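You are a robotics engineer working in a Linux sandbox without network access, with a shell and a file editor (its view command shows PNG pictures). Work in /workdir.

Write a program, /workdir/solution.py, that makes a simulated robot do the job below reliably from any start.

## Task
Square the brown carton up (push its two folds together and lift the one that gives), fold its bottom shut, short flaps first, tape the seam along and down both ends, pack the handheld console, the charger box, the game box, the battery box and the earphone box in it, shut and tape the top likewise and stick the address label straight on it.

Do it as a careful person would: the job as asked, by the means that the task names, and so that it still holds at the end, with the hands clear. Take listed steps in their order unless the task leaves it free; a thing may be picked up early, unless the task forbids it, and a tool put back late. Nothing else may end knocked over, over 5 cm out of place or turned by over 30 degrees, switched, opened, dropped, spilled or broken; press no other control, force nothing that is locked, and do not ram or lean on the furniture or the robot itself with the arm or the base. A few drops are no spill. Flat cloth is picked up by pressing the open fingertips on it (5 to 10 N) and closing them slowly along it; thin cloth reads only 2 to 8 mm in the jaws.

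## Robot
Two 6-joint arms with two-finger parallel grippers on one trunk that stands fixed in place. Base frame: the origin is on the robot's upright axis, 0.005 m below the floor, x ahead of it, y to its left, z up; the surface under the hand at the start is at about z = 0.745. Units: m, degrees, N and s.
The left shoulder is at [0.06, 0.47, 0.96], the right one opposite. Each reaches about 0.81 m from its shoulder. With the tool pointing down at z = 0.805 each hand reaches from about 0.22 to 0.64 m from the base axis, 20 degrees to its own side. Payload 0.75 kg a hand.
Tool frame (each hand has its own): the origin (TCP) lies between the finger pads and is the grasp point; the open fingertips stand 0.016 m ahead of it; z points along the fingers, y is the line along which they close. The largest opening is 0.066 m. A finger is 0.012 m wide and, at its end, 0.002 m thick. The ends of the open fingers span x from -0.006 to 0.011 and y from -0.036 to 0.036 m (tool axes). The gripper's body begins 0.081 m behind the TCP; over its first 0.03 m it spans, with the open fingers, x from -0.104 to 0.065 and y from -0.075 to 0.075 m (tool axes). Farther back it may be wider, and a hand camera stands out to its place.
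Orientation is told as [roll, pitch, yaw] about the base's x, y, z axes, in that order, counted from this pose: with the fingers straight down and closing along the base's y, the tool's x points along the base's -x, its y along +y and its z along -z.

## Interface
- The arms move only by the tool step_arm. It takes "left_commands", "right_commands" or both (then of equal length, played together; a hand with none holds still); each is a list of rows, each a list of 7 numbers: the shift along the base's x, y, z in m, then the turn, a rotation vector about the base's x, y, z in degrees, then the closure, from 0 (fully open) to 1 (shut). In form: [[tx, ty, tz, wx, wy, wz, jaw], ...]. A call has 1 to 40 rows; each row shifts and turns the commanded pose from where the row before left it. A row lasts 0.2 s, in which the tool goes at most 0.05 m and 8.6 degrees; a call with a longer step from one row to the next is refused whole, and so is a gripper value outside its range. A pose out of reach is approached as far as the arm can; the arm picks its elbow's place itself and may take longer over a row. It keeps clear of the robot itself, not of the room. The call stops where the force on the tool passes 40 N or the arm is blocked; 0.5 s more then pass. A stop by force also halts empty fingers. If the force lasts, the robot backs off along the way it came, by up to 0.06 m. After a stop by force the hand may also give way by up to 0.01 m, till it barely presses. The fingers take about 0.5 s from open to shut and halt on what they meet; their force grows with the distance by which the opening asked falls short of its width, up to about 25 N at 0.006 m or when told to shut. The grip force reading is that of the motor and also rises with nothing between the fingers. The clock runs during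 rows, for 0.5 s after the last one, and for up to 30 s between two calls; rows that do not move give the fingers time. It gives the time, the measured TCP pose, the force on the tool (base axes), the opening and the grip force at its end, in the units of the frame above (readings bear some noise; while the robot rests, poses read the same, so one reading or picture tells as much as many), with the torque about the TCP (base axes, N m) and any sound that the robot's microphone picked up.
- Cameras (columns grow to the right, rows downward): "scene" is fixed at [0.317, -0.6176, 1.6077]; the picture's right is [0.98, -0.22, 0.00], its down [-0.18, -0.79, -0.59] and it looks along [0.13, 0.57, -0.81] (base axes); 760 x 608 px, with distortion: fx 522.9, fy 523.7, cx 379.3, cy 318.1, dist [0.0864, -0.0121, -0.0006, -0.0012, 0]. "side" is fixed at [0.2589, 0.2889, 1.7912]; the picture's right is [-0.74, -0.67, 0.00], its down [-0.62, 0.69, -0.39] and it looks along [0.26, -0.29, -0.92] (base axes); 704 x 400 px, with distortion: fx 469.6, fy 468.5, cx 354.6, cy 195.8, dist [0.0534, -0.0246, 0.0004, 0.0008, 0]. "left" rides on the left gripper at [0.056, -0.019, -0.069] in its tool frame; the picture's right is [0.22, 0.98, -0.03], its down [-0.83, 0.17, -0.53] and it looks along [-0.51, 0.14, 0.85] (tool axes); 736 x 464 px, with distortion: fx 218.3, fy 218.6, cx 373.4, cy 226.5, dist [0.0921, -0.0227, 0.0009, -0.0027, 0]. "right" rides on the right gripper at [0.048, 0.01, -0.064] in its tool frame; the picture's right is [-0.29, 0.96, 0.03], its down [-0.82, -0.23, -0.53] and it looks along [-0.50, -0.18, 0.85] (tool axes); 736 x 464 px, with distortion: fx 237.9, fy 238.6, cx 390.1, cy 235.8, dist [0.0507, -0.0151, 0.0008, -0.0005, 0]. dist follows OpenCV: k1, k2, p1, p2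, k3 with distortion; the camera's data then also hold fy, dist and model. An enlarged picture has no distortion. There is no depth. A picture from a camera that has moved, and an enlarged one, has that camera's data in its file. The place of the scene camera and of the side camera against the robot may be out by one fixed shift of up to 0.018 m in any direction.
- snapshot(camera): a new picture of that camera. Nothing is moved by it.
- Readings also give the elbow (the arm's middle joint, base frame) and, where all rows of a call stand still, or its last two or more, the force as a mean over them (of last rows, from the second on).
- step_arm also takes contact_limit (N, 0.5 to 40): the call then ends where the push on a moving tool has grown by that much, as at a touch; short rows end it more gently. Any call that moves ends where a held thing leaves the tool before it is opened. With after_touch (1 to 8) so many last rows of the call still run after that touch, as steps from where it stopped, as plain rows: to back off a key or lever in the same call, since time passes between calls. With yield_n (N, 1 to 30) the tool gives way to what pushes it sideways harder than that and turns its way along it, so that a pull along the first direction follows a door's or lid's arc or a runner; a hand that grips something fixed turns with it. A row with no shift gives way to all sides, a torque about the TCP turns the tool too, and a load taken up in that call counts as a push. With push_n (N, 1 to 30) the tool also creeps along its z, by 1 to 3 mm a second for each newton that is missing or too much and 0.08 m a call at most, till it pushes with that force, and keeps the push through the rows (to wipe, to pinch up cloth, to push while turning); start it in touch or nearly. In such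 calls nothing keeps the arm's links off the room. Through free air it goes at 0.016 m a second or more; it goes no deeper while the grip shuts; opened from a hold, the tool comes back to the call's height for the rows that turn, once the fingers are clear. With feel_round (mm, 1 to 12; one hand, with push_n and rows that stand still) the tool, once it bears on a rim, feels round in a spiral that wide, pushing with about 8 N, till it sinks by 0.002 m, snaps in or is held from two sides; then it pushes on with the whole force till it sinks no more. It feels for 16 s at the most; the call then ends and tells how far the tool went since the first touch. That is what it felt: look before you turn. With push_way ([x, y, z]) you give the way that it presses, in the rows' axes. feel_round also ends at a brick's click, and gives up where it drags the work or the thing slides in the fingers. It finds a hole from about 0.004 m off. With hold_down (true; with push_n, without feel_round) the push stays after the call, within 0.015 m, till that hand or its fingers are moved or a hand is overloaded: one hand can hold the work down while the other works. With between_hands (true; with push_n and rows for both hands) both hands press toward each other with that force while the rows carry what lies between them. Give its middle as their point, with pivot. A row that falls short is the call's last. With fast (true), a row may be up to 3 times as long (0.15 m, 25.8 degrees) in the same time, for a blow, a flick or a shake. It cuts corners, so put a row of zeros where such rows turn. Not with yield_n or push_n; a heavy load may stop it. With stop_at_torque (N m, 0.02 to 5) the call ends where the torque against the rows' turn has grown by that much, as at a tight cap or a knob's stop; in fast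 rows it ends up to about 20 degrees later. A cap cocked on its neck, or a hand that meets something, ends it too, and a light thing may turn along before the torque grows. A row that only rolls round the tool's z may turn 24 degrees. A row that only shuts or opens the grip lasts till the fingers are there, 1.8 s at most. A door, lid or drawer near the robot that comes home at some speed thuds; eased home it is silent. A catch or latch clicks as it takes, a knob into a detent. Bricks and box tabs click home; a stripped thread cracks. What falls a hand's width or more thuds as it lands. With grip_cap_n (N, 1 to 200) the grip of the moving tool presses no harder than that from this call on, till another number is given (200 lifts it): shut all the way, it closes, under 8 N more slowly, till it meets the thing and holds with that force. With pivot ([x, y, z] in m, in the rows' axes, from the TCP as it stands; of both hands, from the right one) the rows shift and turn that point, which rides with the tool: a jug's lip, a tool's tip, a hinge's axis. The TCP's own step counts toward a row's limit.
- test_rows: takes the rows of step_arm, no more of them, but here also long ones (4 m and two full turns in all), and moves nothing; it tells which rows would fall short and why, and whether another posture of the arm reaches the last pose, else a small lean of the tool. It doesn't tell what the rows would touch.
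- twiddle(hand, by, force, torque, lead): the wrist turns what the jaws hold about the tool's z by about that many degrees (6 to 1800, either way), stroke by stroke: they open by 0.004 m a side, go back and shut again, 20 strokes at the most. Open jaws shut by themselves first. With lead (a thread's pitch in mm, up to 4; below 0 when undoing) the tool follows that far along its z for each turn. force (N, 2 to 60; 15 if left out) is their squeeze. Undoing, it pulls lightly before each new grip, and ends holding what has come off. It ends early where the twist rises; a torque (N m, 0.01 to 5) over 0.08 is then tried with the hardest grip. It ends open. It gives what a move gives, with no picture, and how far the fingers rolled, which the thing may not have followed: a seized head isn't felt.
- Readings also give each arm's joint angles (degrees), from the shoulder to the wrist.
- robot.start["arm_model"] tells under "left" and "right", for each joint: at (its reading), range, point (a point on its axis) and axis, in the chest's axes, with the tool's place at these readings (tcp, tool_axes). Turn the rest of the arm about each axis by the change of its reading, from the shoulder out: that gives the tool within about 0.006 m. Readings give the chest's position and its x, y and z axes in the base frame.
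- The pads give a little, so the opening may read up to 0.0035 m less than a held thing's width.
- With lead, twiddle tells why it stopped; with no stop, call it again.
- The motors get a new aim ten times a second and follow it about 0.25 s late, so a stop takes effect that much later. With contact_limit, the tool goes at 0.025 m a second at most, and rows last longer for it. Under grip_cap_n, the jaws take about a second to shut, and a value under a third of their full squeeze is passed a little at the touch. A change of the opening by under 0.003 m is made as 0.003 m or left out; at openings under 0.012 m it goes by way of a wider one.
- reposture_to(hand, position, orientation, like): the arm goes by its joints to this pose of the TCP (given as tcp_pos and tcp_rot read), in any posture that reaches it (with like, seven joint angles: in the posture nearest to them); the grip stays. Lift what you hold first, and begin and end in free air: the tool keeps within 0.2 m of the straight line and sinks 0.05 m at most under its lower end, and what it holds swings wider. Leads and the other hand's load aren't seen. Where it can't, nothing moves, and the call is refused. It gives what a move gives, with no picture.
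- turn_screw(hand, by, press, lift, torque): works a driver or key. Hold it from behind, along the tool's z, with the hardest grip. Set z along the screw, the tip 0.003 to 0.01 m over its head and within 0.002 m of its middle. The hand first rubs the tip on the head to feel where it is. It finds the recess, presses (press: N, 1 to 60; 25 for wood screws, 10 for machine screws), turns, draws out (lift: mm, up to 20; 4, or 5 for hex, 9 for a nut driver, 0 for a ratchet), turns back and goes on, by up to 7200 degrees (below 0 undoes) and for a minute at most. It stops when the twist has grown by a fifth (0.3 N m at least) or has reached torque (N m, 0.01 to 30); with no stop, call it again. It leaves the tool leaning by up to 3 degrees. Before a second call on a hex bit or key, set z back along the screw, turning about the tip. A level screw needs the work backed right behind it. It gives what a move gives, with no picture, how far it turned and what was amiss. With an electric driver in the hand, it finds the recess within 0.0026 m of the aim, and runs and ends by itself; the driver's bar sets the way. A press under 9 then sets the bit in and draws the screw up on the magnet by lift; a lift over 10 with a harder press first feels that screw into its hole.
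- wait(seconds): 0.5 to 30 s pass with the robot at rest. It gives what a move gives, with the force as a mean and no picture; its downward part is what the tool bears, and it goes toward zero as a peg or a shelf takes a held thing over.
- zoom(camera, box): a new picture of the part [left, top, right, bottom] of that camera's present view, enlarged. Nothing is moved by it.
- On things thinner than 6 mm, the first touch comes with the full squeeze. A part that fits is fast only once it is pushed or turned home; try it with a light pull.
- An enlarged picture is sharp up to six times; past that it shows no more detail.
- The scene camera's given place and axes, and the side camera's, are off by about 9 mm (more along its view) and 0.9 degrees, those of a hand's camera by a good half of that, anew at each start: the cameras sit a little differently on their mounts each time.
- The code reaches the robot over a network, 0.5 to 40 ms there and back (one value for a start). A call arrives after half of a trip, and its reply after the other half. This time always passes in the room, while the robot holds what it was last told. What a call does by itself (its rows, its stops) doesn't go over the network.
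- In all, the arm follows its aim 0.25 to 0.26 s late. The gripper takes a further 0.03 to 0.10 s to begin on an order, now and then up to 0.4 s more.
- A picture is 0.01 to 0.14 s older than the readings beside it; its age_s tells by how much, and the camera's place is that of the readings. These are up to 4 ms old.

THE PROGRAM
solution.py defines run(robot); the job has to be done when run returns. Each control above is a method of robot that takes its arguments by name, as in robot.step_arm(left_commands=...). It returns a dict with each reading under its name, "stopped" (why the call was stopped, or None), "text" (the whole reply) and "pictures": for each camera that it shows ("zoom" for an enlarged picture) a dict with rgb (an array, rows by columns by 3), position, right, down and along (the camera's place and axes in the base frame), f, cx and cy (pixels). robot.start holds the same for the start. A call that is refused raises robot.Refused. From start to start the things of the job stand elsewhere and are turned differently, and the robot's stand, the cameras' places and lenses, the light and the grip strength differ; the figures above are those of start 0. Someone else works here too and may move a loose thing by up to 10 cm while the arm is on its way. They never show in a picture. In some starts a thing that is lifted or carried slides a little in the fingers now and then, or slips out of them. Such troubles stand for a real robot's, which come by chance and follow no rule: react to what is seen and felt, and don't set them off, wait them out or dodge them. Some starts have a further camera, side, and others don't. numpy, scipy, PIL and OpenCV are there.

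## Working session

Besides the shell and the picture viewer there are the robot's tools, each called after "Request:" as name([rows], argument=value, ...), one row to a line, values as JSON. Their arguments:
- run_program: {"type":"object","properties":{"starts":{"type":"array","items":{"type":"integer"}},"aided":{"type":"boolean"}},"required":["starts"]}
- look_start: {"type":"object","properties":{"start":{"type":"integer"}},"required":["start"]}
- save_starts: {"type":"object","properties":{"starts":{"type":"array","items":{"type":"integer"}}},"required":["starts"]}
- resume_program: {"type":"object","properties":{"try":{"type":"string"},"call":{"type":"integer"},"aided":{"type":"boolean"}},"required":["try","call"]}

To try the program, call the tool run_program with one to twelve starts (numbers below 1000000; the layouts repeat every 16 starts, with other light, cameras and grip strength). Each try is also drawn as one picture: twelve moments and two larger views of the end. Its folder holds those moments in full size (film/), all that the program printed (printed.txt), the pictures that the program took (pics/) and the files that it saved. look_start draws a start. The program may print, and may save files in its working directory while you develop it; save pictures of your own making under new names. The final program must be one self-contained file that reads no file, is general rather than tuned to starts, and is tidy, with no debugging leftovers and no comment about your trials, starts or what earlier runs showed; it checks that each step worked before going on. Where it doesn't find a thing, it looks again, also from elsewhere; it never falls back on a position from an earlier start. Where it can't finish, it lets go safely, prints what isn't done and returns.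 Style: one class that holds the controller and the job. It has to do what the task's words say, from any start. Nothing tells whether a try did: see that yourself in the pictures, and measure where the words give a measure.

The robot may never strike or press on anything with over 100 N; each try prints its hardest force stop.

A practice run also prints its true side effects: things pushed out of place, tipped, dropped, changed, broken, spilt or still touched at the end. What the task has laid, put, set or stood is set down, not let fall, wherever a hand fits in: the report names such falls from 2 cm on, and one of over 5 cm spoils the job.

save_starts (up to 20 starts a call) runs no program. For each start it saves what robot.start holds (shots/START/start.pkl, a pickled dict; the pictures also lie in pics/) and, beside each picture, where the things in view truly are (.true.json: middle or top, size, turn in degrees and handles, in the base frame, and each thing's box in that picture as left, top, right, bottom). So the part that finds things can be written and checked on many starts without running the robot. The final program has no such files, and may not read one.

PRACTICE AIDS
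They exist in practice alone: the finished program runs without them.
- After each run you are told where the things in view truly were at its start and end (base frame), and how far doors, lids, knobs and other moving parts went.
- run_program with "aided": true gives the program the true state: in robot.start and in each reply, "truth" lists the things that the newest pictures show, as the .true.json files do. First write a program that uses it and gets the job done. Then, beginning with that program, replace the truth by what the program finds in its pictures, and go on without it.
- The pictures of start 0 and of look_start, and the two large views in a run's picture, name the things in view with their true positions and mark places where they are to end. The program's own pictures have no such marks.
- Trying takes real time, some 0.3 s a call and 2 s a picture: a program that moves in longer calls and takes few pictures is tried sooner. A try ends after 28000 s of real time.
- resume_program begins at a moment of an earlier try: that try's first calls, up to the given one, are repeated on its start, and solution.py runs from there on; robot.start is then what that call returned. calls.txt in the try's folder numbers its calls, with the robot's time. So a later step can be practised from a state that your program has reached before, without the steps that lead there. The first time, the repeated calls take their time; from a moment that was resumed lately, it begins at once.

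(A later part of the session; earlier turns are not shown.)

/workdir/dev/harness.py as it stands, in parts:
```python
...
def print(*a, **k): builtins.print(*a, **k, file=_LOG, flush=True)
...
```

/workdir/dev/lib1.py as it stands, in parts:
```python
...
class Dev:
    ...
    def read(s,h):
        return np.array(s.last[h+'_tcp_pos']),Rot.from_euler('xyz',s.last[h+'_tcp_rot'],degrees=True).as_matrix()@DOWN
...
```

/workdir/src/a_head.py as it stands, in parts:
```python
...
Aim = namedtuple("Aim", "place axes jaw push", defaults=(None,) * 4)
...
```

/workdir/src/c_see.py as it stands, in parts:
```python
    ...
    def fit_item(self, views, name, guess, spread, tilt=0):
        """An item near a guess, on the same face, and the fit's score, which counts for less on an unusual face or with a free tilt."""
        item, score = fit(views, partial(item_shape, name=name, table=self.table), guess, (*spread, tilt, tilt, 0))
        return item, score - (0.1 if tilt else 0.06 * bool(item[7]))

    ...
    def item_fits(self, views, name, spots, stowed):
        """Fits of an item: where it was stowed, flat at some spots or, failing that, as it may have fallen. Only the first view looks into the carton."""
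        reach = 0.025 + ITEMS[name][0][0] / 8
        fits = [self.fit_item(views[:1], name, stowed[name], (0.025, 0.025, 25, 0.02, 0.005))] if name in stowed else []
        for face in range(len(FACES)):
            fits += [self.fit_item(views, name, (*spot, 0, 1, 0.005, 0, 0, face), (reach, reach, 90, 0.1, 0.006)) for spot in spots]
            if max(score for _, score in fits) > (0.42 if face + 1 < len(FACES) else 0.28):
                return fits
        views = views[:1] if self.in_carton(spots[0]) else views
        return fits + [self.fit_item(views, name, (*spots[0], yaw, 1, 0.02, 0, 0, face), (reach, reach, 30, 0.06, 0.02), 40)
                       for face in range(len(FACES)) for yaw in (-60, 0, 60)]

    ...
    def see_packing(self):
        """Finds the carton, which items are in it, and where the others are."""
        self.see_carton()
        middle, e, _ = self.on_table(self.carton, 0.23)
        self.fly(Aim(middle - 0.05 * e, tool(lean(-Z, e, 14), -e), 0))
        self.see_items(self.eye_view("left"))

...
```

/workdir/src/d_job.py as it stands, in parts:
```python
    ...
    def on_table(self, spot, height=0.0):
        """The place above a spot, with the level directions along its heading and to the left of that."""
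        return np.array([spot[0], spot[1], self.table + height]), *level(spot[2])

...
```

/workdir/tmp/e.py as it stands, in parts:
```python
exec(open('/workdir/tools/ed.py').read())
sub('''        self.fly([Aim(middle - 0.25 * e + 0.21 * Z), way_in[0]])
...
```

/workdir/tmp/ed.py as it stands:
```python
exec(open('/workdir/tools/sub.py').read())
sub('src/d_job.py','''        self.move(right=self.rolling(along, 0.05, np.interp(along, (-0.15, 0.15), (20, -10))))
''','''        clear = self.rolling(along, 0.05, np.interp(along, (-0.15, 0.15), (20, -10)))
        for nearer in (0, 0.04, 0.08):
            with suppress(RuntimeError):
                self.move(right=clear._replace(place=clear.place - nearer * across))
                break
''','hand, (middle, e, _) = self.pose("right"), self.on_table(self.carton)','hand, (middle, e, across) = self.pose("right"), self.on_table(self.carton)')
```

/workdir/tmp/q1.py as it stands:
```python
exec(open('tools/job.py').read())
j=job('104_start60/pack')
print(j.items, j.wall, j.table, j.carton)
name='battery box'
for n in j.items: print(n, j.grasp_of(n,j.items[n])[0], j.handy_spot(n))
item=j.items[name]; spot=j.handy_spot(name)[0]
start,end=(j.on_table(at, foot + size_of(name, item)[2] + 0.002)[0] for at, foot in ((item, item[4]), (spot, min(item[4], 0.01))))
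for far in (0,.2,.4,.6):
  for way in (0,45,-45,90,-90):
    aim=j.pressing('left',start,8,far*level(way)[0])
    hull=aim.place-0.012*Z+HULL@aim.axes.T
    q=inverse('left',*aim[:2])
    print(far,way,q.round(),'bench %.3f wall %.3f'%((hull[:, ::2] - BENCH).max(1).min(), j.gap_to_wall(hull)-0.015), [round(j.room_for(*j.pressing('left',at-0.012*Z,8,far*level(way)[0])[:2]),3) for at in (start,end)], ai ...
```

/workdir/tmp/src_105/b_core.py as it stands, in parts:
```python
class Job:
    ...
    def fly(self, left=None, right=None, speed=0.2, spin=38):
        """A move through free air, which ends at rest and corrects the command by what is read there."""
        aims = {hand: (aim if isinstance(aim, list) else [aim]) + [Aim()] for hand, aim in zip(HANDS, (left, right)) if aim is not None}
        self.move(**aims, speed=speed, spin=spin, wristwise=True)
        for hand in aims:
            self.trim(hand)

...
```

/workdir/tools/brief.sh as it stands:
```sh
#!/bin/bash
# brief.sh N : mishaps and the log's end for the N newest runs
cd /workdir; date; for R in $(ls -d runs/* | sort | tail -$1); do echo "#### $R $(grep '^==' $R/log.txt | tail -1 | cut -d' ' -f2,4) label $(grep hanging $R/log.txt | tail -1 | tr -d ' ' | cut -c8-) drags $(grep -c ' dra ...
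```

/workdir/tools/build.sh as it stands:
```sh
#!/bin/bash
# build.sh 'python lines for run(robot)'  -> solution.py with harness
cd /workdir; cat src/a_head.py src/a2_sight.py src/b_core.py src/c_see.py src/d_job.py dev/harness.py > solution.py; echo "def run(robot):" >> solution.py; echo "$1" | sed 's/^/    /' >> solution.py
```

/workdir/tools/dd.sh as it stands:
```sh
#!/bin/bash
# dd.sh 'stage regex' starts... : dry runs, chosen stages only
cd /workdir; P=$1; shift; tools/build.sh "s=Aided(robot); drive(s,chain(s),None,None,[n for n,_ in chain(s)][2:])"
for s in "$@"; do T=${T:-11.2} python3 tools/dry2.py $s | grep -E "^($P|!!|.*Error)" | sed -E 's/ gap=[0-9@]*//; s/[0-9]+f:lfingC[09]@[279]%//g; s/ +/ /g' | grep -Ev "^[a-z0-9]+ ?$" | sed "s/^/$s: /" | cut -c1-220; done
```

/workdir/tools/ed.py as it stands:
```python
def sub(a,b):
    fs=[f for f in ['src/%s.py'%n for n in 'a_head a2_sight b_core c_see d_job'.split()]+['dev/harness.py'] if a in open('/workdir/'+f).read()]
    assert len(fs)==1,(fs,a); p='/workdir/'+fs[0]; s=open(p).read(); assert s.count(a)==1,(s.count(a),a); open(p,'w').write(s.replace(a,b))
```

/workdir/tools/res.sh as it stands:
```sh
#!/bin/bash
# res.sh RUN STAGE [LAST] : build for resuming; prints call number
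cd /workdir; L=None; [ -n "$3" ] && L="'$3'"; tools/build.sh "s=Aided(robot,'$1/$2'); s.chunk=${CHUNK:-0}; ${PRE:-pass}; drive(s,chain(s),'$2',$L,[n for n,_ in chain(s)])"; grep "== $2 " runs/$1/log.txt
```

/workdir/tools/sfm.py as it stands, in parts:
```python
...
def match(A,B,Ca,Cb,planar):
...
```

View /workdir/runs/106_start63/pics/341_left.png

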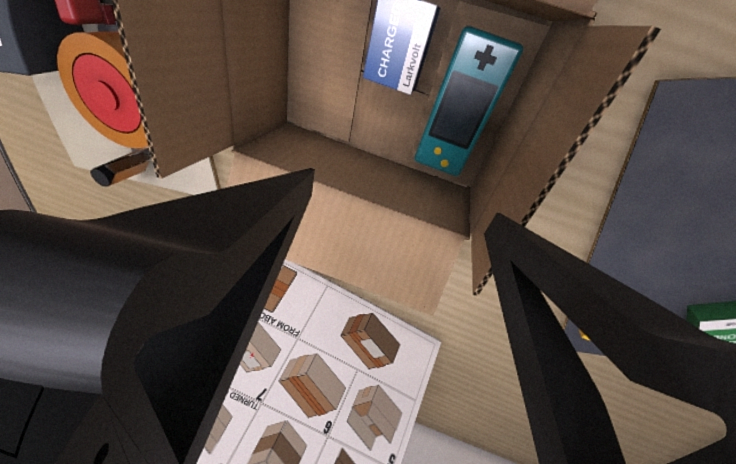

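```bash
cd /workdir && cat > tmp/e1.py <<'E'
exec(open('tools/ed.py').read())
sub('''        middle, e, _ = self.on_table(self.carton, 0.23)
        self.fly(Aim(middle - 0.05 * e, tool''','''        middle, e, across = self.on_table(self.carton, 0.23)
        self.fly(Aim(middle - 0.05 * e - 0.025 * across, tool''')
sub('''        fits = [self.fit_item(views[:1], name, stowed[name], (0.025, 0.025, 25, 0.02, 0.005))] if name in stowed else []
''','''        fits = [self.fit_item(views[:1], name, stowed[name], (off, off, 1000 * off, 0.02, 0.005)) for off in (0.008, 0.025) if name in stowed]
''')
E
python3 tmp/e1.py; sed -i 's/104_start60/106_start92/; s/^name=.*/name="earphone box"; j.items={name:j.items[name]}/' tmp/q1.py; python3 tmp/q1.py | sed 's/np.float64//g' | cut -c1-110 | tail -16; tools/dd.sh nothing; python3 tools/mc.py 150 2 | tail -8; tools/res.sh 106_start92 pack pack
```

```text
{'handheld console': array([  0.449,   0.552, -88.991,   0.988,   0.004,   0.   ,   0.   ,   0.   ]), 'charger
earphone box -0.09050552357261463 (array([ 0.283,  0.487, 23.086]), False)
11 hand [  0.763   0.266 -11.025] wall 0.331 0 the left hand cannot get to [0.76 0.27 0.82] move {}
0 batt [  0.789   0.32  -11.47 ] wall 0.107 0 the left hand cannot get to [0.74 0.34 0.83] move {}
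[0, 1, 2, 3, 4, 5, 6, 7, 8, 9, 10, 11, 12, 13, 14, 15] 2 146 [95 51]
== pack call 265 t 482 cpu 55Traceback (most recent call last):
  File "/workdir/tmp/q1.py", line 13, in <module>
    print(far,way,q.round(),'bench %.3f wall %.3f'%((hull[:, ::2] - BENCH).max(1).min(), j.gap_to_wall(hull)-0.015), [round(j.room_for(*j.pressing('left',at-0.012*Z,8,far*level(way)[0])[:2]),3) for at in (start,end)], aim.axes[:,2],aim.axes[:,0])
                                                     ~~~~~~~~~~~~~^~~~~~~
ValueError: operands could not be broadcast together with shapes (10,2) (2,2) 
```

Request:
resume_program(try="106_start92", call=265, aided=true)

```text
start 92: the program ran to its end; ended at 677 s after 135 calls; force stops 0; side effects: none; picture: runs/107_start92/film.png
truly, at the start (base frame, m): brown carton middle [0.41, 0.163, 0.746], turned -71.0 degrees; handheld console middle [0.452, 0.543, 0.762], turned -89.0 degrees; brown carton inside top [0.368, 0.148, 0.822], turned -71.0 degrees; charger box middle [0.362, 0.587, 0.768], turned -131.0 degrees; game box middle [0.354, 0.485, 0.76], turned 161.0 degrees; battery box middle [0.258, 0.606, 0.761], turned -165.0 degrees; earphone box middle [0.245, 0.485, 0.764], turned 23.0 degrees; address label middle [0.408, -0.341, 0.827], turned -72.0 degrees; brown carton back bottom flap middle [0.376, -0.008, 0.755], turned to 0.0 degrees (shut 90.0, open 0.0); brown carton right bottom flap middle [0.391, -0.04, 0.748], turned to -0.0 degrees (shut 90.0, open 0.0); brown carton back wall middle [0.46, 0.021, 0.755], turned to 178.0 degrees (shut 90.0, open 0.0); brown carton right wall middle [0.471, -0.012, 0.748], turned to 2.0 degrees (shut 90.0, open 0.0); brown carton front bottom flap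 middle [0.326, 0.133, 0.746], turned to 0.0 degrees (shut 90.0, open 0.0); brown carton left bottom flap middle [0.318, 0.168, 0.752], turned to 0.0 degrees (shut 90.0, open 0.0); brown carton left wall middle [0.399, 0.196, 0.752], turned to 2.0 degrees (shut 90.0, open 0.0); brown carton back top flap middle [0.543, 0.05, 0.755], turned to 0.0 degrees (shut 90.0, open 0.0)
truly, at the end (base frame, m): brown carton middle [0.5, 0.05, 0.796], turned -92.0 degrees; handheld console middle [0.424, 0.118, 0.761], turned -2.0 degrees; brown carton inside top [0.424, 0.052, 0.752], turned -92.0 degrees; charger box middle [0.394, 0.048, 0.764], turned -3.0 degrees; game box middle [0.44, -0.024, 0.76], turned 177.0 degrees; battery box middle [0.463, 0.049, 0.757], turned 178.0 degrees; earphone box middle [0.463, 0.05, 0.779], turned -3.0 degrees; address label middle [0.408, -0.341, 0.827], turned -72.0 degrees; brown carton right top flap middle [0.419, -0.06, 0.881], turned to -0.0 degrees (shut 90.0, open 0.0); brown carton back top flap middle [0.313, 0.055, 0.865], turned to -61.5 degrees (shut 90.0, open 0.0); brown carton right wall middle [0.419, -0.06, 0.796], turned to 89.1 degrees (shut 90.0, open 0.0); black job board middle [0.349, 0.531, 0.748], turned 93.0 degrees; red tape gun middle [0.44, -0.207, 0.781], turned 7.0 degrees; label feeder middle [0.433, -0.333, 0.789], turned -72.0 degrees; brown carton left top flap middle [0.428, 0.163, 0.881], turned to 0.0 degrees (shut 90.0, open 0.0); cream job board middle [0.452, -0.265, 0.748], turned -72.0 degrees
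truly, parts that move: brown carton back bottom flap turns from 90 (shut) to 0 (open) degrees: 0 at the start, -2.6 to 90.3 on the way, 90.2 at the end; brown carton right bottom flap turns from 90 (shut) to 0 (open) degrees: -0 at the start, -0 to 141.1 on the way, 89.9 at the end; brown carton back wall turns from 90 (shut) to 0 (open) degrees: 178 at the start, 45 to 178 on the way, 90.9 at the end; brown carton right wall turns from 90 (shut) to 0 (open) degrees: 2 at the start, 2 to 135 on the way, 89.1 at the end; brown carton front bottom flap turns from 90 (shut) to 0 (open) degrees: 0 at the start, 0 to 90.3 on the way, 90.2 at the end; brown carton left bottom flap turns from 90 (shut) to 0 (open) degrees: 0 at the start, 0 to 141.7 on the way, 89.9 at the end; brown carton left wall turns from 90 (shut) to 0 (open) degrees: 2 at the start, 2 to 89.6 on the way, 89.1 at the end; brown carton back top flap turns from 90 (shut) to 0 (open) degrees: 0 at the start, -104.2 to 1.4 on the way, -61.5 at the end
```

```bash
cd /workdir && tools/brief.sh 1 | cut -c1-220; grep -E "^  (item |drag|inside)" $(ls -d runs/107*)/log.txt | cut -c1-150
```

```text
#### runs/107_start92 end 400 label  drags 1 tapes 0
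  item handheld console [448, 547, -89, 101, 5, 0, 0, 0] [-4, 4, 0, -5] [0.53]
  item handheld console [426, 122, 0, 99, 4, 0, 0, 0] [1, 4, 1, -5] [0.57]
  item handheld console [427, 122, -1, 99, 1, 0, 0, 0] [2, 4, 0, -8] [0.57]
  inside han[-63, -3, 19]/0
  item charger box [358, 590, 50, 95, 8, 0, 0, 0] [-4, 3, 1, -1] [0.66]
  item charger box [395, 52, 0, 96, 1, 0, 0, 0] [0, 4, 3, -4] [0.62]
  item charger box [394, 53, -1, 93, 10, 0, 0, 0] [-1, 5, 2, 4] [0.62]
  inside cha[7, -30, 22]/0
  item game box [350, 489, -19, 95, 8, 0, 0, 0] [-4, 4, 0, -1] [0.69]
  item game box [443, -21, -1, 97, 2, 0, 0, 0] [3, 3, 2, -7] [0.51]
  item game box [441, -18, -1, 95, 9, 0, 0, 0] [1, 6, 2, 0] [0.51]
  inside gam[78, 18, 18]/0
  item battery box [253, 608, 16, 97, 8, 0, 0, 0] [-5, 2, 1, -1] [0.7]
  item battery box [465, 53, -2, 96, 1, 0, 0, 0] [2, 4, 0, -4] [0.51]
  item battery box [462, 55, -3, 95, 7, 0, 0, 0] [-1, 6, -1, 2] [0.5]
  inside bat[4, 39, 15]/0
  drag earphone box [ 0.243  0.487 23.231] [ 0.283  0.487 23.231]
  inside
  item earphone box [251, 487, 24, 97, 7, 0, 0, 0] [-3, 2, 1, -2] [0.7]
  item earphone box [464, 54, -4, 96, 23, 0, 0, 0] [1, 4, -1, -1] [0.55]
  item earphone box [464, 55, -4, 95, 24, 0, 0, 0] [1, 5, -1, -1] [0.55]
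  inside ear[4, 39, 37]/0
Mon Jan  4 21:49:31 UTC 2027
```

```bash
cd /workdir && grep -A3 "^  drag" runs/107_start92/log.txt | cut -c1-170; cat > tmp/q6.py <<'E'
import re,glob,numpy as np
for f in sorted(glob.glob('runs/10[24567]_*/log.txt')):
    L=open(f).read().split('\n')
    for i,l in enumerate(L):
        m=re.match(r'  drag (\w+ \w+) \[(.*?)\] \[(.*?)\]',l)
        if m and 'MISHAP' not in ''.join(L[i:i+5]):
            a,b=[np.array(x.split(),float) for x in m.groups()[1:]]
            for k in L[i+1:]:
                n=re.match(r'  (item|drag) '+m[1]+r' \[(.*?)\]',k)
                if n:
                    c=np.array(n[2].replace(',',' ').split(),float)[:3]/([1000,1000,1] if n[1]=='item' else 1)
                    print(f[5:-8],m[1][:4],(a[:2]*1000).round(),'want',((b-a)[:2]*1000).round(),'got',((c-a)[:2]*1000).round(),round(c[2]-a[2])); break
E
python3 tmp/q6.py
```

```text
  drag earphone box [ 0.243  0.487 23.231] [ 0.283  0.487 23.231]
   362 l [243, 487, 833] err [-1, 0, -4] F [2, 1, -1] w16.4/0 q3 151 backT=-61 backW=90 rightW=89 C[500, 50, 796] -92/90
   363 l [285, 486, 828] err [2, 0, 0] F [0, 0, -1] w16.4/0 q3 145 backT=-61 leftW=89 rightW=89 C[500, 50, 796] -92/90
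   364 l [329, 238, 1045] err [2, 0, 0] F [0, 0, -2] w66.1/0 q3 90 r [328, -173, 1051] err [1, 0, 3] F [-2, -2, 0] w65.8/0 q3 82 backT=-61 backW=90 leftW=89 rightW=89 C[5
102_start49 batt [620. 261.] want [-20.  35.] got [-19.  32.] 4
102_start49 earp [650. 372.] want [-31.  26.] got [-29.  24.] 2
102_start50 game [665. 403.] want [-38.  14.] got [-13.   3.] 0
102_start50 game [652. 406.] want [-30.  26.] got [-20.  16.] 1
102_start50 earp [668. 284.] want [-61.  52.] got [-54.  42.] -2
102_start52 batt [691. 302.] want [-76.  64.] got [-75.  62.] 4
102_start52 earp [733. 361.] want [-112.   41.] got [-114.   38.] 2
102_start55 batt [637. 255.] want [-46.  39.] got [-45.  39.] 3
102_start55 earp [677. 339.] want [-61.  51.] got [-61.  48.] -85
104_start59 hand [715. 310.] want [-113.   41.] got [-90.  27.] -32
104_start67 char [667. 320.] want [-50.  86.] got [-52.  80.] 8
104_start67 batt [689. 434.] want [-76. -27.] got [-75. -22.] -2
104_start69 batt [482. 257.] want [15. 13.] got [14. 11.] 1
105_start58 hand [700. 540.] want [-80.   0.] got [-65.   4.] 15
105_start58 batt [521. 571.] want [  3. -20.] got [  1. -11.] 0
105_start61 char [688. 459.] want [-62.  52.] got [-60.  48.] 4
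105_start61 hand [728. 376.] want [-112.   41.] got [-108.   39.] -7
105_start64 game [643. 416.] want [-31. -25.] got [-29. -21.] 0
105_start64 batt [709. 265.] want [-92.  77.] got [-91.  73.] 5
105_start64 earp [720. 377.] want [-100.    0.] got [-99.   0.] -89
105_start76 char [358. 589.] want [  7. -39.] got [  5. -30.] -1
105_start76 batt [254. 606.] want [ 40. -69.] got [-1.  1.] -1
105_start83 char [667. 321.] want [-56.  21.] got [-55.  22.] 1
105_start83 batt [689. 436.] want [-75. -27.] got [-76. -19.] -3
106_start62 batt [709. 375.] want [-94.  34.] got [-96.  33.] 2
106_start62 earp [709. 503.] want [-100.    0.] got [-101.    0.] 92
106_start65 batt [620. 260.] want [-20.  35.] got [-20.  29.] 1
106_start65 earp [648. 371.] want [-30.  25.] got [-27.  20.] 2
106_start71 batt [636. 255.] want [-46.  38.] got [-47.  35.] 3
106_start71 earp [676. 338.] want [-61.  51.] got [-60.  46.] 4
107_start92 earp [243. 487.] want [40.  0.] got [8. 0.] 1
```

```bash
cd /workdir && tools/dd.sh nothing
```

```text
(no output)
```

Request:
run_program(starts=[112,114,116,117,134,123], aided=true)

```text
start 112: the program ran to its end; ended at 855 s after 566 calls; force stops 0; side effects: none; picture: runs/108_start112/film.png
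truly, at the start (base frame, m): brown carton middle [0.402, 0.072, 0.747], turned -82.0 degrees; handheld console middle [0.537, 0.358, 0.763], turned -112.0 degrees; brown carton inside top [0.358, 0.066, 0.824], turned -82.0 degrees; charger box middle [0.614, 0.282, 0.771], turned 17.0 degrees; game box middle [0.645, 0.416, 0.763], turned -106.0 degrees; battery box middle [0.71, 0.264, 0.764], turned -159.0 degrees; earphone box middle [0.721, 0.377, 0.767], turned 164.0 degrees; address label middle [0.314, -0.424, 0.828], turned -101.0 degrees; brown carton back bottom flap middle [0.334, -0.088, 0.756], turned to 0.0 degrees (shut 90.0, open 0.0); brown carton back wall middle [0.422, -0.076, 0.756], turned to 178.0 degrees (shut 90.0, open 0.0); brown carton right bottom flap middle [0.343, -0.122, 0.75], turned to -0.0 degrees (shut 90.0, open 0.0); brown carton front bottom flap middle [0.314, 0.06, 0.747], turned to 0.0 degrees (shut 90.0, open 0.0); brown carton left bottom flap middle [0.313, 0.096, 0.754], turned to 0.0 degrees (shut 90.0, open 0.0); brown carton back top flap middle [0.51, -0.064, 0.756], turned to 0.0 degrees (shut 90.0, open 0.0); brown carton left wall middle [0.397, 0.107, 0.754], turned to 2.0 degrees (shut 90.0, open 0.0); brown carton right top flap middle [0.511, -0.099, 0.75], turned to -0.0 degrees (shut 90.0, open 0.0)
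truly, at the end (base frame, m): brown carton middle [0.502, 0.042, 0.798], turned -96.0 degrees; handheld console middle [0.434, 0.117, 0.762], turned 175.0 degrees; brown carton inside top [0.426, 0.05, 0.753], turned -96.0 degrees; charger box middle [0.393, 0.051, 0.766], turned -7.0 degrees; game box middle [0.438, -0.024, 0.762], turned -7.0 degrees; battery box middle [0.466, 0.046, 0.759], turned 173.0 degrees; earphone box middle [0.648, 0.401, 0.78], turned -102.0 degrees; address label middle [0.313, -0.425, 0.828], turned -101.0 degrees; brown carton right top flap middle [0.415, -0.062, 0.883], turned to -0.0 degrees (shut 90.0, open 0.0); brown carton back top flap middle [0.315, 0.059, 0.865], turned to -63.5 degrees (shut 90.0, open 0.0); brown carton right wall middle [0.415, -0.062, 0.798], turned to 89.3 degrees (shut 90.0, open 0.0); brown carton back wall middle [0.349, 0.056, 0.798], turned to 90.7 degrees (shut 90.0, open 0.0); brown carton front top flap middle [0.536, 0.039, 0.866], turned to -62.4 degrees (shut 90.0, open 0.0); brown carton left top flap middle [0.437, 0.16, 0.883], turned to 0.0 degrees (shut 90.0, open 0.0); brown carton right bottom flap middle [0.418, -0.024, 0.751], turned to 89.9 degrees (shut 90.0, open 0.0); red tape gun middle [0.437, -0.326, 0.782], turned -10.0 degrees
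truly, parts that move: brown carton back bottom flap turns from 90 (shut) to 0 (open) degrees: 0 at the start, -2.9 to 90.3 on the way, 90.2 at the end; brown carton back wall turns from 90 (shut) to 0 (open) degrees: 178 at the start, 45 to 178 on the way, 90.7 at the end; brown carton right bottom flap turns from 90 (shut) to 0 (open) degrees: -0 at the start, -0 to 140.6 on the way, 89.9 at the end; brown carton front bottom flap turns from 90 (shut) to 0 (open) degrees: 0 at the start, 0 to 90.3 on the way, 90.2 at the end; brown carton left bottom flap turns from 90 (shut) to 0 (open) degrees: 0 at the start, 0 to 140.5 on the way, 89.9 at the end; brown carton back top flap turns from 90 (shut) to 0 (open) degrees: 0 at the start, -107.5 to 1.2 on the way, -63.5 at the end; brown carton left wall turns from 90 (shut) to 0 (open) degrees: 2 at the start, 2 to 91.3 on the way, 89.3 at the end; brown carton right top flap turns from 90 (shut) to 0 (open) degrees: -0 at the start, -0 to -0 on the way, -0 at the end

start 114: the program ran to its end; ended at 1014 s after 571 calls; force stops 0; side effects: none; picture: runs/108_start114/film.png
truly, at the start (base frame, m): handheld console middle [0.648, 0.497, 0.763], turned -30.0 degrees; brown carton inside top [0.445, 0.094, 0.823], turned -103.0 degrees; charger box middle [0.567, 0.448, 0.769], turned 82.0 degrees; game box middle [0.667, 0.397, 0.761], turned -105.0 degrees; battery box middle [0.543, 0.336, 0.762], turned -75.0 degrees; earphone box middle [0.669, 0.278, 0.765], turned 10.0 degrees; address label middle [0.333, -0.416, 0.828], turned -103.0 degrees; brown carton back bottom flap middle [0.367, -0.042, 0.756], turned to 0.0 degrees (shut 90.0, open 0.0); brown carton right bottom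 flap middle [0.362, -0.077, 0.749], turned to -0.0 degrees (shut 90.0, open 0.0); brown carton back wall middle [0.453, -0.063, 0.756], turned to 178.0 degrees (shut 90.0, open 0.0); brown carton front bottom flap middle [0.402, 0.104, 0.747], turned to 0.0 degrees (shut 90.0, open 0.0); brown carton right wall middle [0.445, -0.097, 0.749], turned to 2.0 degrees (shut 90.0, open 0.0); brown carton left bottom flap middle [0.414, 0.137, 0.753], turned to 0.0 degrees (shut 90.0, open 0.0); brown carton left wall middle [0.496, 0.117, 0.753], turned to 2.0 degrees (shut 90.0, open 0.0); brown carton back top flap middle [0.54, -0.083, 0.756], turned to 0.0 degrees (shut 90.0, open 0.0); brown carton right top flap middle [0.528, -0.116, 0.749], turned to -0.0 degrees (shut 90.0, open 0.0)
truly, at the end (base frame, m): brown carton middle [0.512, 0.035, 0.797], turned -67.0 degrees; handheld console middle [0.414, 0.068, 0.762], turned 21.0 degrees; brown carton inside top [0.441, 0.006, 0.753], turned -67.0 degrees; charger box middle [0.41, -0.01, 0.764], turned -157.0 degrees; game box middle [0.485, -0.053, 0.76], turned -160.0 degrees; battery box middle [0.474, 0.018, 0.758], turned 22.0 degrees; earphone box middle [0.475, 0.019, 0.779], turned 21.0 degrees; address label middle [0.419, -0.005, 0.85], turned -157.0 degrees; brown carton left top flap middle [0.413, 0.073, 0.844], turned to 89.9 degrees (shut 90.0, open 0.0); brown carton left wall middle [0.398, 0.108, 0.797], turned to 89.4 degrees (shut 90.0, open 0.0); brown carton back top flap middle [0.406, -0.01, 0.848], turned to 90.3 degrees (shut 90.0, open 0.0); brown carton front top flap middle [0.477, 0.021, 0.848], turned to 90.2 degrees (shut 90.0, open 0.0); brown carton back wall middle [0.371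, -0.025, 0.797], turned to 90.6 degrees (shut 90.0, open 0.0); brown carton left bottom flap middle [0.413, 0.073, 0.75], turned to 89.7 degrees (shut 90.0, open 0.0); brown carton right top flap middle [0.469, -0.063, 0.844], turned to 89.9 degrees (shut 90.0, open 0.0); brown carton back bottom flap middle [0.406, -0.01, 0.747], turned to 90.0 degrees (shut 90.0, open 0.0)
truly, parts that move: brown carton back bottom flap turns from 90 (shut) to 0 (open) degrees: 0 at the start, -2.8 to 90.3 on the way, 90 at the end; brown carton right bottom flap turns from 90 (shut) to 0 (open) degrees: -0 at the start, -0 to 140.6 on the way, 89.7 at the end; brown carton back wall turns from 90 (shut) to 0 (open) degrees: 178 at the start, 45 to 178 on the way, 90.6 at the end; brown carton front bottom flap turns from 90 (shut) to 0 (open) degrees: 0 at the start, 0 to 90.3 on the way, 90 at the end; brown carton right wall turns from 90 (shut) to 0 (open) degrees: 2 at the start, 2 to 135 on the way, 89.4 at the end; brown carton left bottom flap turns from 90 (shut) to 0 (open) degrees: 0 at the start, 0 to 141.4 on the way, 89.7 at the end; brown carton left wall turns from 90 (shut) to 0 (open) degrees: 2 at the start, 2 to 90.5 on the way, 89.4 at the end; brown carton back top flap turns from 90 (shut) to 0 (open) degrees: 0 at the start, -105.9 to 90.3 on the way, 90.3 at the end

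start 116: the program ran to its end; ended at 1010 s after 571 calls; force stops 0; side effects: none; picture: runs/108_start116/film.png
truly, at the start (base frame, m): brown carton middle [0.49, 0.021, 0.75], turned -118.0 degrees; handheld console middle [0.514, 0.368, 0.766], turned 40.0 degrees; brown carton inside top [0.451, 0.042, 0.827], turned -118.0 degrees; charger box middle [0.584, 0.288, 0.772], turned -168.0 degrees; game box middle [0.631, 0.424, 0.765], turned -134.0 degrees; battery box middle [0.688, 0.3, 0.766], turned 154.0 degrees; earphone box middle [0.731, 0.359, 0.769], turned 10.0 degrees; address label middle [0.354, -0.453, 0.831], turned -106.0 degrees; brown carton back bottom flap middle [0.341, -0.069, 0.759], turned to 0.0 degrees (shut 90.0, open 0.0); brown carton right bottom flap middle [0.327, -0.101, 0.753], turned to -0.0 degrees (shut 90.0, open 0.0); brown carton back wall middle [0.419, -0.111, 0.759], turned to 178.0 degrees (shut 90.0, open 0.0); brown carton right wall middle [0.402, -0.142, 0.753], turned to 2.0 degrees (shut 90.0, open 0.0); brown carton front bottom flap middle [0.412, 0.063, 0.75], turned to 0.0 degrees (shut 90.0, open 0.0); brown carton left bottom flap middle [0.432, 0.092, 0.756], turned to 0.0 degrees (shut 90.0, open 0.0); black job board middle [0.634, 0.358, 0.752], turned -109.0 degrees; brown carton back top flap middle [0.497, -0.153, 0.759], turned to 0.0 degrees (shut 90.0, open 0.0)
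truly, at the end (base frame, m): brown carton middle [0.51, 0.037, 0.801], turned -67.0 degrees; handheld console middle [0.412, 0.072, 0.765], turned 24.0 degrees; brown carton inside top [0.439, 0.008, 0.756], turned -67.0 degrees; charger box middle [0.41, -0.005, 0.768], turned -158.0 degrees; game box middle [0.481, -0.051, 0.764], turned 21.0 degrees; battery box middle [0.474, 0.024, 0.761], turned -160.0 degrees; earphone box middle [0.473, 0.023, 0.783], turned 23.0 degrees; address label middle [0.417, -0.002, 0.853], turned -157.0 degrees; brown carton left top flap middle [0.411, 0.076, 0.847], turned to 90.0 degrees (shut 90.0, open 0.0); brown carton left wall middle [0.396, 0.111, 0.801], turned to 89.7 degrees (shut 90.0, open 0.0); brown carton front top flap middle [0.474, 0.023, 0.851], turned to 90.2 degrees (shut 90.0, open 0.0); brown carton back top flap middle [0.403, -0.007, 0.851], turned to 90.3 degrees (shut 90.0, open 0.0); brown carton left bottom flap middle [0.411, 0.076, 0.754], turned to 89.7 degrees (shut 90.0, open 0.0); brown carton back wall middle [0.368, -0.022, 0.801], turned to 90.3 degrees (shut 90.0, open 0.0); brown carton right top flap middle [0.467, -0.06, 0.847], turned to 90.0 degrees (shut 90.0, open 0.0); brown carton front bottom flap middle [0.474, 0.023, 0.75], turned to 90.0 degrees (shut 90.0, open 0.0)
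truly, parts that move: brown carton back bottom flap turns from 90 (shut) to 0 (open) degrees: 0 at the start, -2.7 to 90.3 on the way, 90 at the end; brown carton right bottom flap turns from 90 (shut) to 0 (open) degrees: -0 at the start, -0 to 140.4 on the way, 89.7 at the end; brown carton back wall turns from 90 (shut) to 0 (open) degrees: 178 at the start, 45 to 178 on the way, 90.3 at the end; brown carton right wall turns from 90 (shut) to 0 (open) degrees: 2 at the start, 2 to 135 on the way, 89.7 at the end; brown carton front bottom flap turns from 90 (shut) to 0 (open) degrees: 0 at the start, -0.4 to 90.3 on the way, 90 at the end; brown carton left bottom flap turns from 90 (shut) to 0 (open) degrees: 0 at the start, 0 to 140.7 on the way, 89.7 at the end; brown carton back top flap turns from 90 (shut) to 0 (open) degrees: 0 at the start, -106.6 to 90.3 on the way, 90.3 at the end; brown carton right top flap turns from 90 (shut) to 0 (open) degrees: -0 at the start, -0 to 140.2 on the way, 90 at the end

start 117: the program ran to its end; ended at 965 s after 524 calls; force stops 0; side effects: none; picture: runs/108_start117/film.png
truly, at the start (base frame, m): brown carton middle [0.47, 0.054, 0.746], turned -92.0 degrees; handheld console middle [0.485, 0.475, 0.762], turned 163.0 degrees; brown carton inside top [0.425, 0.056, 0.823], turned -92.0 degrees; charger box middle [0.451, 0.376, 0.769], turned 103.0 degrees; game box middle [0.564, 0.378, 0.761], turned 110.0 degrees; battery box middle [0.482, 0.258, 0.762], turned -174.0 degrees; earphone box middle [0.586, 0.277, 0.765], turned -155.0 degrees; address label middle [0.418, -0.393, 0.828], turned -88.0 degrees; brown carton back bottom flap middle [0.377, -0.093, 0.755],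 turned to 0.0 degrees (shut 90.0, open 0.0); brown carton front bottom flap middle [0.381, 0.057, 0.746], turned to 0.0 degrees (shut 90.0, open 0.0); brown carton left bottom flap middle [0.386, 0.092, 0.753], turned to 0.0 degrees (shut 90.0, open 0.0); brown carton right bottom flap middle [0.379, -0.128, 0.749], turned to -0.0 degrees (shut 90.0, open 0.0); brown carton back wall middle [0.465, -0.096, 0.755], turned to 178.0 degrees (shut 90.0, open 0.0); brown carton left wall middle [0.471, 0.089, 0.753], turned to 2.0 degrees (shut 90.0, open 0.0); brown carton right wall middle [0.464, -0.131, 0.749], turned to 2.0 degrees (shut 90.0, open 0.0); brown carton back top flap middle [0.554, -0.098, 0.755], turned to 0.0 degrees (shut 90.0, open 0.0)
truly, at the end (base frame, m): brown carton middle [0.514, 0.041, 0.797], turned -68.0 degrees; handheld console middle [0.418, 0.073, 0.762], turned -159.0 degrees; brown carton inside top [0.443, 0.012, 0.752], turned -68.0 degrees; charger box middle [0.413, -0.003, 0.764], turned -159.0 degrees; game box middle [0.488, -0.048, 0.76], turned -160.0 degrees; battery box middle [0.476, 0.025, 0.758], turned 21.0 degrees; earphone box middle [0.48, 0.025, 0.78], turned -157.0 degrees; address label middle [0.419, 0.0, 0.849], turned -157.0 degrees; brown carton left top flap middle [0.415, 0.079, 0.844], turned to 90.0 degrees (shut 90.0, open 0.0); brown carton left wall middle [0.4, 0.114, 0.797], turned to 89.4 degrees (shut 90.0, open 0.0); brown carton back top flap middle [0.407, -0.004, 0.847], turned to 90.3 degrees (shut 90.0, open 0.0); brown carton front top flap middle [0.478, 0.026, 0.847], turned to 90.2 degrees (shut 90.0, open 0.0); brown carton left bottom flap middle [0.415, 0.079, 0.75], turned to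 89.7 degrees (shut 90.0, open 0.0); brown carton back wall middle [0.372, -0.019, 0.797], turned to 90.6 degrees (shut 90.0, open 0.0); brown carton right top flap middle [0.471, -0.057, 0.844], turned to 90.0 degrees (shut 90.0, open 0.0); brown carton back bottom flap middle [0.407, -0.004, 0.746], turned to 90.0 degrees (shut 90.0, open 0.0)
truly, parts that move: brown carton back bottom flap turns from 90 (shut) to 0 (open) degrees: 0 at the start, -2.8 to 90.3 on the way, 90 at the end; brown carton front bottom flap turns from 90 (shut) to 0 (open) degrees: 0 at the start, -1.5 to 90.3 on the way, 90 at the end; brown carton left bottom flap turns from 90 (shut) to 0 (open) degrees: 0 at the start, 0 to 141.5 on the way, 89.7 at the end; brown carton right bottom flap turns from 90 (shut) to 0 (open) degrees: -0 at the start, -0 to 140.6 on the way, 89.8 at the end; brown carton back wall turns from 90 (shut) to 0 (open) degrees: 178 at the start, 45 to 178 on the way, 90.6 at the end; brown carton left wall turns from 90 (shut) to 0 (open) degrees: 2 at the start, 2 to 89.6 on the way, 89.4 at the end; brown carton right wall turns from 90 (shut) to 0 (open) degrees: 2 at the start, 2 to 135 on the way, 89.4 at the end; brown carton back top flap turns from 90 (shut) to 0 (open) degrees: 0 at the start, -105.2 to 90.3 on the way, 90.3 at the end

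start 134: the program ran to its end; ended at 1005 s after 565 calls; force stops 1, the hardest at 40 N; side effects: none; picture: runs/108_start134/film.png
truly, at the start (base frame, m): brown carton middle [0.469, 0.156, 0.74], turned -95.0 degrees; handheld console middle [0.311, 0.454, 0.756], turned 94.0 degrees; brown carton inside top [0.425, 0.16, 0.817], turned -95.0 degrees; charger box middle [0.391, 0.411, 0.763], turned -95.0 degrees; game box middle [0.377, 0.539, 0.755], turned -41.0 degrees; battery box middle [0.486, 0.427, 0.756], turned 58.0 degrees; earphone box middle [0.504, 0.542, 0.759], turned -32.0 degrees; address label middle [0.461, -0.351, 0.821], turned -83.0 degrees; brown carton back bottom flap middle [0.368, 0.015, 0.749], turned to 0.0 degrees (shut 90.0, open 0.0); brown carton right bottom flap middle [0.368, -0.021, 0.743], turned to -0.0 degrees (shut 90.0, open 0.0); brown carton back wall middle [0.456, 0.007, 0.749], turned to 178.0 degrees (shut 90.0, open 0.0); brown carton right wall middle [0.453, -0.028, 0.743], turned to 2.0 degrees (shut 90.0, open 0.0); brown carton front bottom flap middle [0.381, 0.164, 0.74], turned to 0.0 degrees (shut 90.0, open 0.0); black job board middle [0.413, 0.493, 0.742], turned -84.0 degrees; brown carton back top flap middle [0.545, -0.001, 0.749], turned to 0.0 degrees (shut 90.0, open 0.0); brown carton right top flap middle [0.538, -0.035, 0.743], turned to -0.0 degrees (shut 90.0, open 0.0)
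truly, at the end (base frame, m): brown carton middle [0.507, 0.038, 0.791], turned -68.0 degrees; handheld console middle [0.411, 0.074, 0.755], turned -158.0 degrees; brown carton inside top [0.436, 0.009, 0.746], turned -68.0 degrees; charger box middle [0.406, -0.003, 0.759], turned -159.0 degrees; game box middle [0.484, -0.048, 0.755], turned 20.0 degrees; battery box middle [0.474, 0.022, 0.752], turned 22.0 degrees; earphone box middle [0.47, 0.024, 0.775], turned 112.0 degrees; address label middle [0.412, -0.004, 0.843], turned -157.0 degrees; brown carton left top flap middle [0.409, 0.077, 0.837], turned to 90.0 degrees (shut 90.0, open 0.0); brown carton left wall middle [0.394, 0.112, 0.791], turned to 89.4 degrees (shut 90.0, open 0.0); brown carton back top flap middle [0.4, -0.007, 0.841], turned to 90.3 degrees (shut 90.0, open 0.0); brown carton front top flap middle [0.472, 0.024, 0.841], turned to 90.2 degrees (shut 90.0, open 0.0); brown carton left bottom flap middle [0.409, 0.077, 0.744], turned to 89.7 degrees (shut 90.0, open 0.0); brown carton back wall middle [0.365, -0.021, 0.791], turned to 90.6 degrees (shut 90.0, open 0.0); brown carton right top flap middle [0.464, -0.06, 0.837], turned to 90.0 degrees (shut 90.0, open 0.0); brown carton back bottom flap middle [0.4, -0.007, 0.74], turned to 90.0 degrees (shut 90.0, open 0.0)
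truly, parts that move: brown carton back bottom flap turns from 90 (shut) to 0 (open) degrees: 0 at the start, -2.6 to 90.3 on the way, 90 at the end; brown carton right bottom flap turns from 90 (shut) to 0 (open) degrees: -0 at the start, -0.1 to 140.7 on the way, 89.7 at the end; brown carton back wall turns from 90 (shut) to 0 (open) degrees: 178 at the start, 45 to 178 on the way, 90.6 at the end; brown carton right wall turns from 90 (shut) to 0 (open) degrees: 2 at the start, 2 to 135 on the way, 89.4 at the end; brown carton front bottom flap turns from 90 (shut) to 0 (open) degrees: 0 at the start, -0.5 to 90.3 on the way, 90 at the end; brown carton back top flap turns from 90 (shut) to 0 (open) degrees: 0 at the start, -103 to 90.3 on the way, 90.3 at the end; brown carton right top flap turns from 90 (shut) to 0 (open) degrees: -0 at the start, -0.2 to 140.8 on the way, 90 at the end; brown carton left bottom flap turns from 90 (shut) to 0 (open) degrees: 0 at the start, 0 to 140.9 on the way, 89.7 at the end

start 123: the program ran to its end; ended at 980 s after 548 calls; force stops 0; side effects: none; picture: runs/108_start123/film.png
truly, at the start (base frame, m): brown carton middle [0.381, 0.1, 0.736], turned -90.0 degrees; handheld console middle [0.709, 0.311, 0.752], turned -112.0 degrees; brown carton inside top [0.336, 0.1, 0.813], turned -90.0 degrees; charger box middle [0.627, 0.412, 0.758], turned 138.0 degrees; game box middle [0.57, 0.315, 0.751], turned 171.0 degrees; battery box middle [0.541, 0.457, 0.752], turned 16.0 degrees; earphone box middle [0.489, 0.376, 0.755], turned -109.0 degrees; address label middle [0.339, -0.36, 0.818], turned -92.0 degrees; brown carton back wall middle [0.38, -0.05, 0.745], turned to 178.0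 degrees (shut 90.0, open 0.0); brown carton back bottom flap middle [0.291, -0.05, 0.745], turned to 0.0 degrees (shut 90.0, open 0.0); brown carton right wall middle [0.379, -0.085, 0.739], turned to 2.0 degrees (shut 90.0, open 0.0); brown carton right bottom flap middle [0.295, -0.085, 0.739], turned to -0.0 degrees (shut 90.0, open 0.0); brown carton back top flap middle [0.468, -0.051, 0.745], turned to 0.0 degrees (shut 90.0, open 0.0); brown carton front bottom flap middle [0.292, 0.1, 0.736], turned to 0.0 degrees (shut 90.0, open 0.0); black job board middle [0.586, 0.361, 0.738], turned 59.0 degrees; brown carton left wall middle [0.381, 0.135, 0.743], turned to 2.0 degrees (shut 90.0, open 0.0)
truly, at the end (base frame, m): brown carton middle [0.512, 0.039, 0.787], turned -68.0 degrees; handheld console middle [0.411, 0.08, 0.751], turned -158.0 degrees; brown carton inside top [0.44, 0.011, 0.742], turned -68.0 degrees; charger box middle [0.414, -0.003, 0.754], turned -158.0 degrees; game box middle [0.486, -0.045, 0.75], turned -160.0 degrees; battery box middle [0.476, 0.025, 0.747], turned 23.0 degrees; earphone box middle [0.477, 0.024, 0.769], turned -67.0 degrees; address label middle [0.417, -0.002, 0.839], turned -159.0 degrees; brown carton left top flap middle [0.413, 0.079, 0.834], turned to 90.0 degrees (shut 90.0, open 0.0); brown carton left wall middle [0.399, 0.114, 0.787], turned to 89.4 degrees (shut 90.0, open 0.0); brown carton back top flap middle [0.405, -0.005, 0.837], turned to 90.3 degrees (shut 90.0, open 0.0); brown carton front top flap middle [0.476, 0.025, 0.837], turned to 90.2 degrees (shut 90.0, open 0.0); brown carton back wall middle [0.37, -0.019, 0.787], turned to 90.6 degrees (shut 90.0, open 0.0); brown carton left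 bottom flap middle [0.413, 0.079, 0.74], turned to 89.7 degrees (shut 90.0, open 0.0); brown carton right top flap middle [0.468, -0.058, 0.834], turned to 90.0 degrees (shut 90.0, open 0.0); brown carton back bottom flap middle [0.405, -0.005, 0.736], turned to 90.0 degrees (shut 90.0, open 0.0)
truly, parts that move: brown carton back wall turns from 90 (shut) to 0 (open) degrees: 178 at the start, 45 to 178 on the way, 90.6 at the end; brown carton back bottom flap turns from 90 (shut) to 0 (open) degrees: 0 at the start, -2.2 to 90.3 on the way, 90 at the end; brown carton right wall turns from 90 (shut) to 0 (open) degrees: 2 at the start, 2 to 135 on the way, 89.4 at the end; brown carton right bottom flap turns from 90 (shut) to 0 (open) degrees: -0 at the start, -0 to 141.2 on the way, 89.7 at the end; brown carton back top flap turns from 90 (shut) to 0 (open) degrees: 0 at the start, -104.7 to 90.3 on the way, 90.3 at the end; brown carton front bottom flap turns from 90 (shut) to 0 (open) degrees: 0 at the start, 0 to 90.3 on the way, 90 at the end; brown carton left wall turns from 90 (shut) to 0 (open) degrees: 2 at the start, 2 to 89.7 on the way, 89.4 at the end; brown carton left bottom flap turns from 90 (shut) to 0 (open) degrees: 0 at the start, 0 to 141 on the way, 89.7 at the end
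```

```bash
cd /workdir && tools/brief.sh 6 | cut -c1-220
```

```text
#### runs/108_start112 pack 260 label  drags 14 tapes 1
pack RuntimeError: an item does not go in
#### runs/108_start114 end 571 label [5.0,0.3,0.2][3,-4,0][0.67]#90 drags 3 tapes 2
#### runs/108_start116 end 571 label [4.0,0.9,1.0][-1,1,0][0.63]#90 drags 3 tapes 2
#### runs/108_start117 end 524 label [2.5,-0.7,-0.4][5,1,1][0.69]#75 drags 0 tapes 2
#### runs/108_start123 end 548 label [3.8,-0.6,-1.5][2,-1,-1][0.63]#81 drags 1 tapes 2
#### runs/108_start134 end 565 label [2.9,-2.0,0.1][0,-3,0][0.72]#81 drags 0 tapes 2
open MISHAP 84 in row 20 (right hand):  at 40 N 
pack MISHAP 374 the left hand has missed the earphone box
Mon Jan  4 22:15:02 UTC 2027
```

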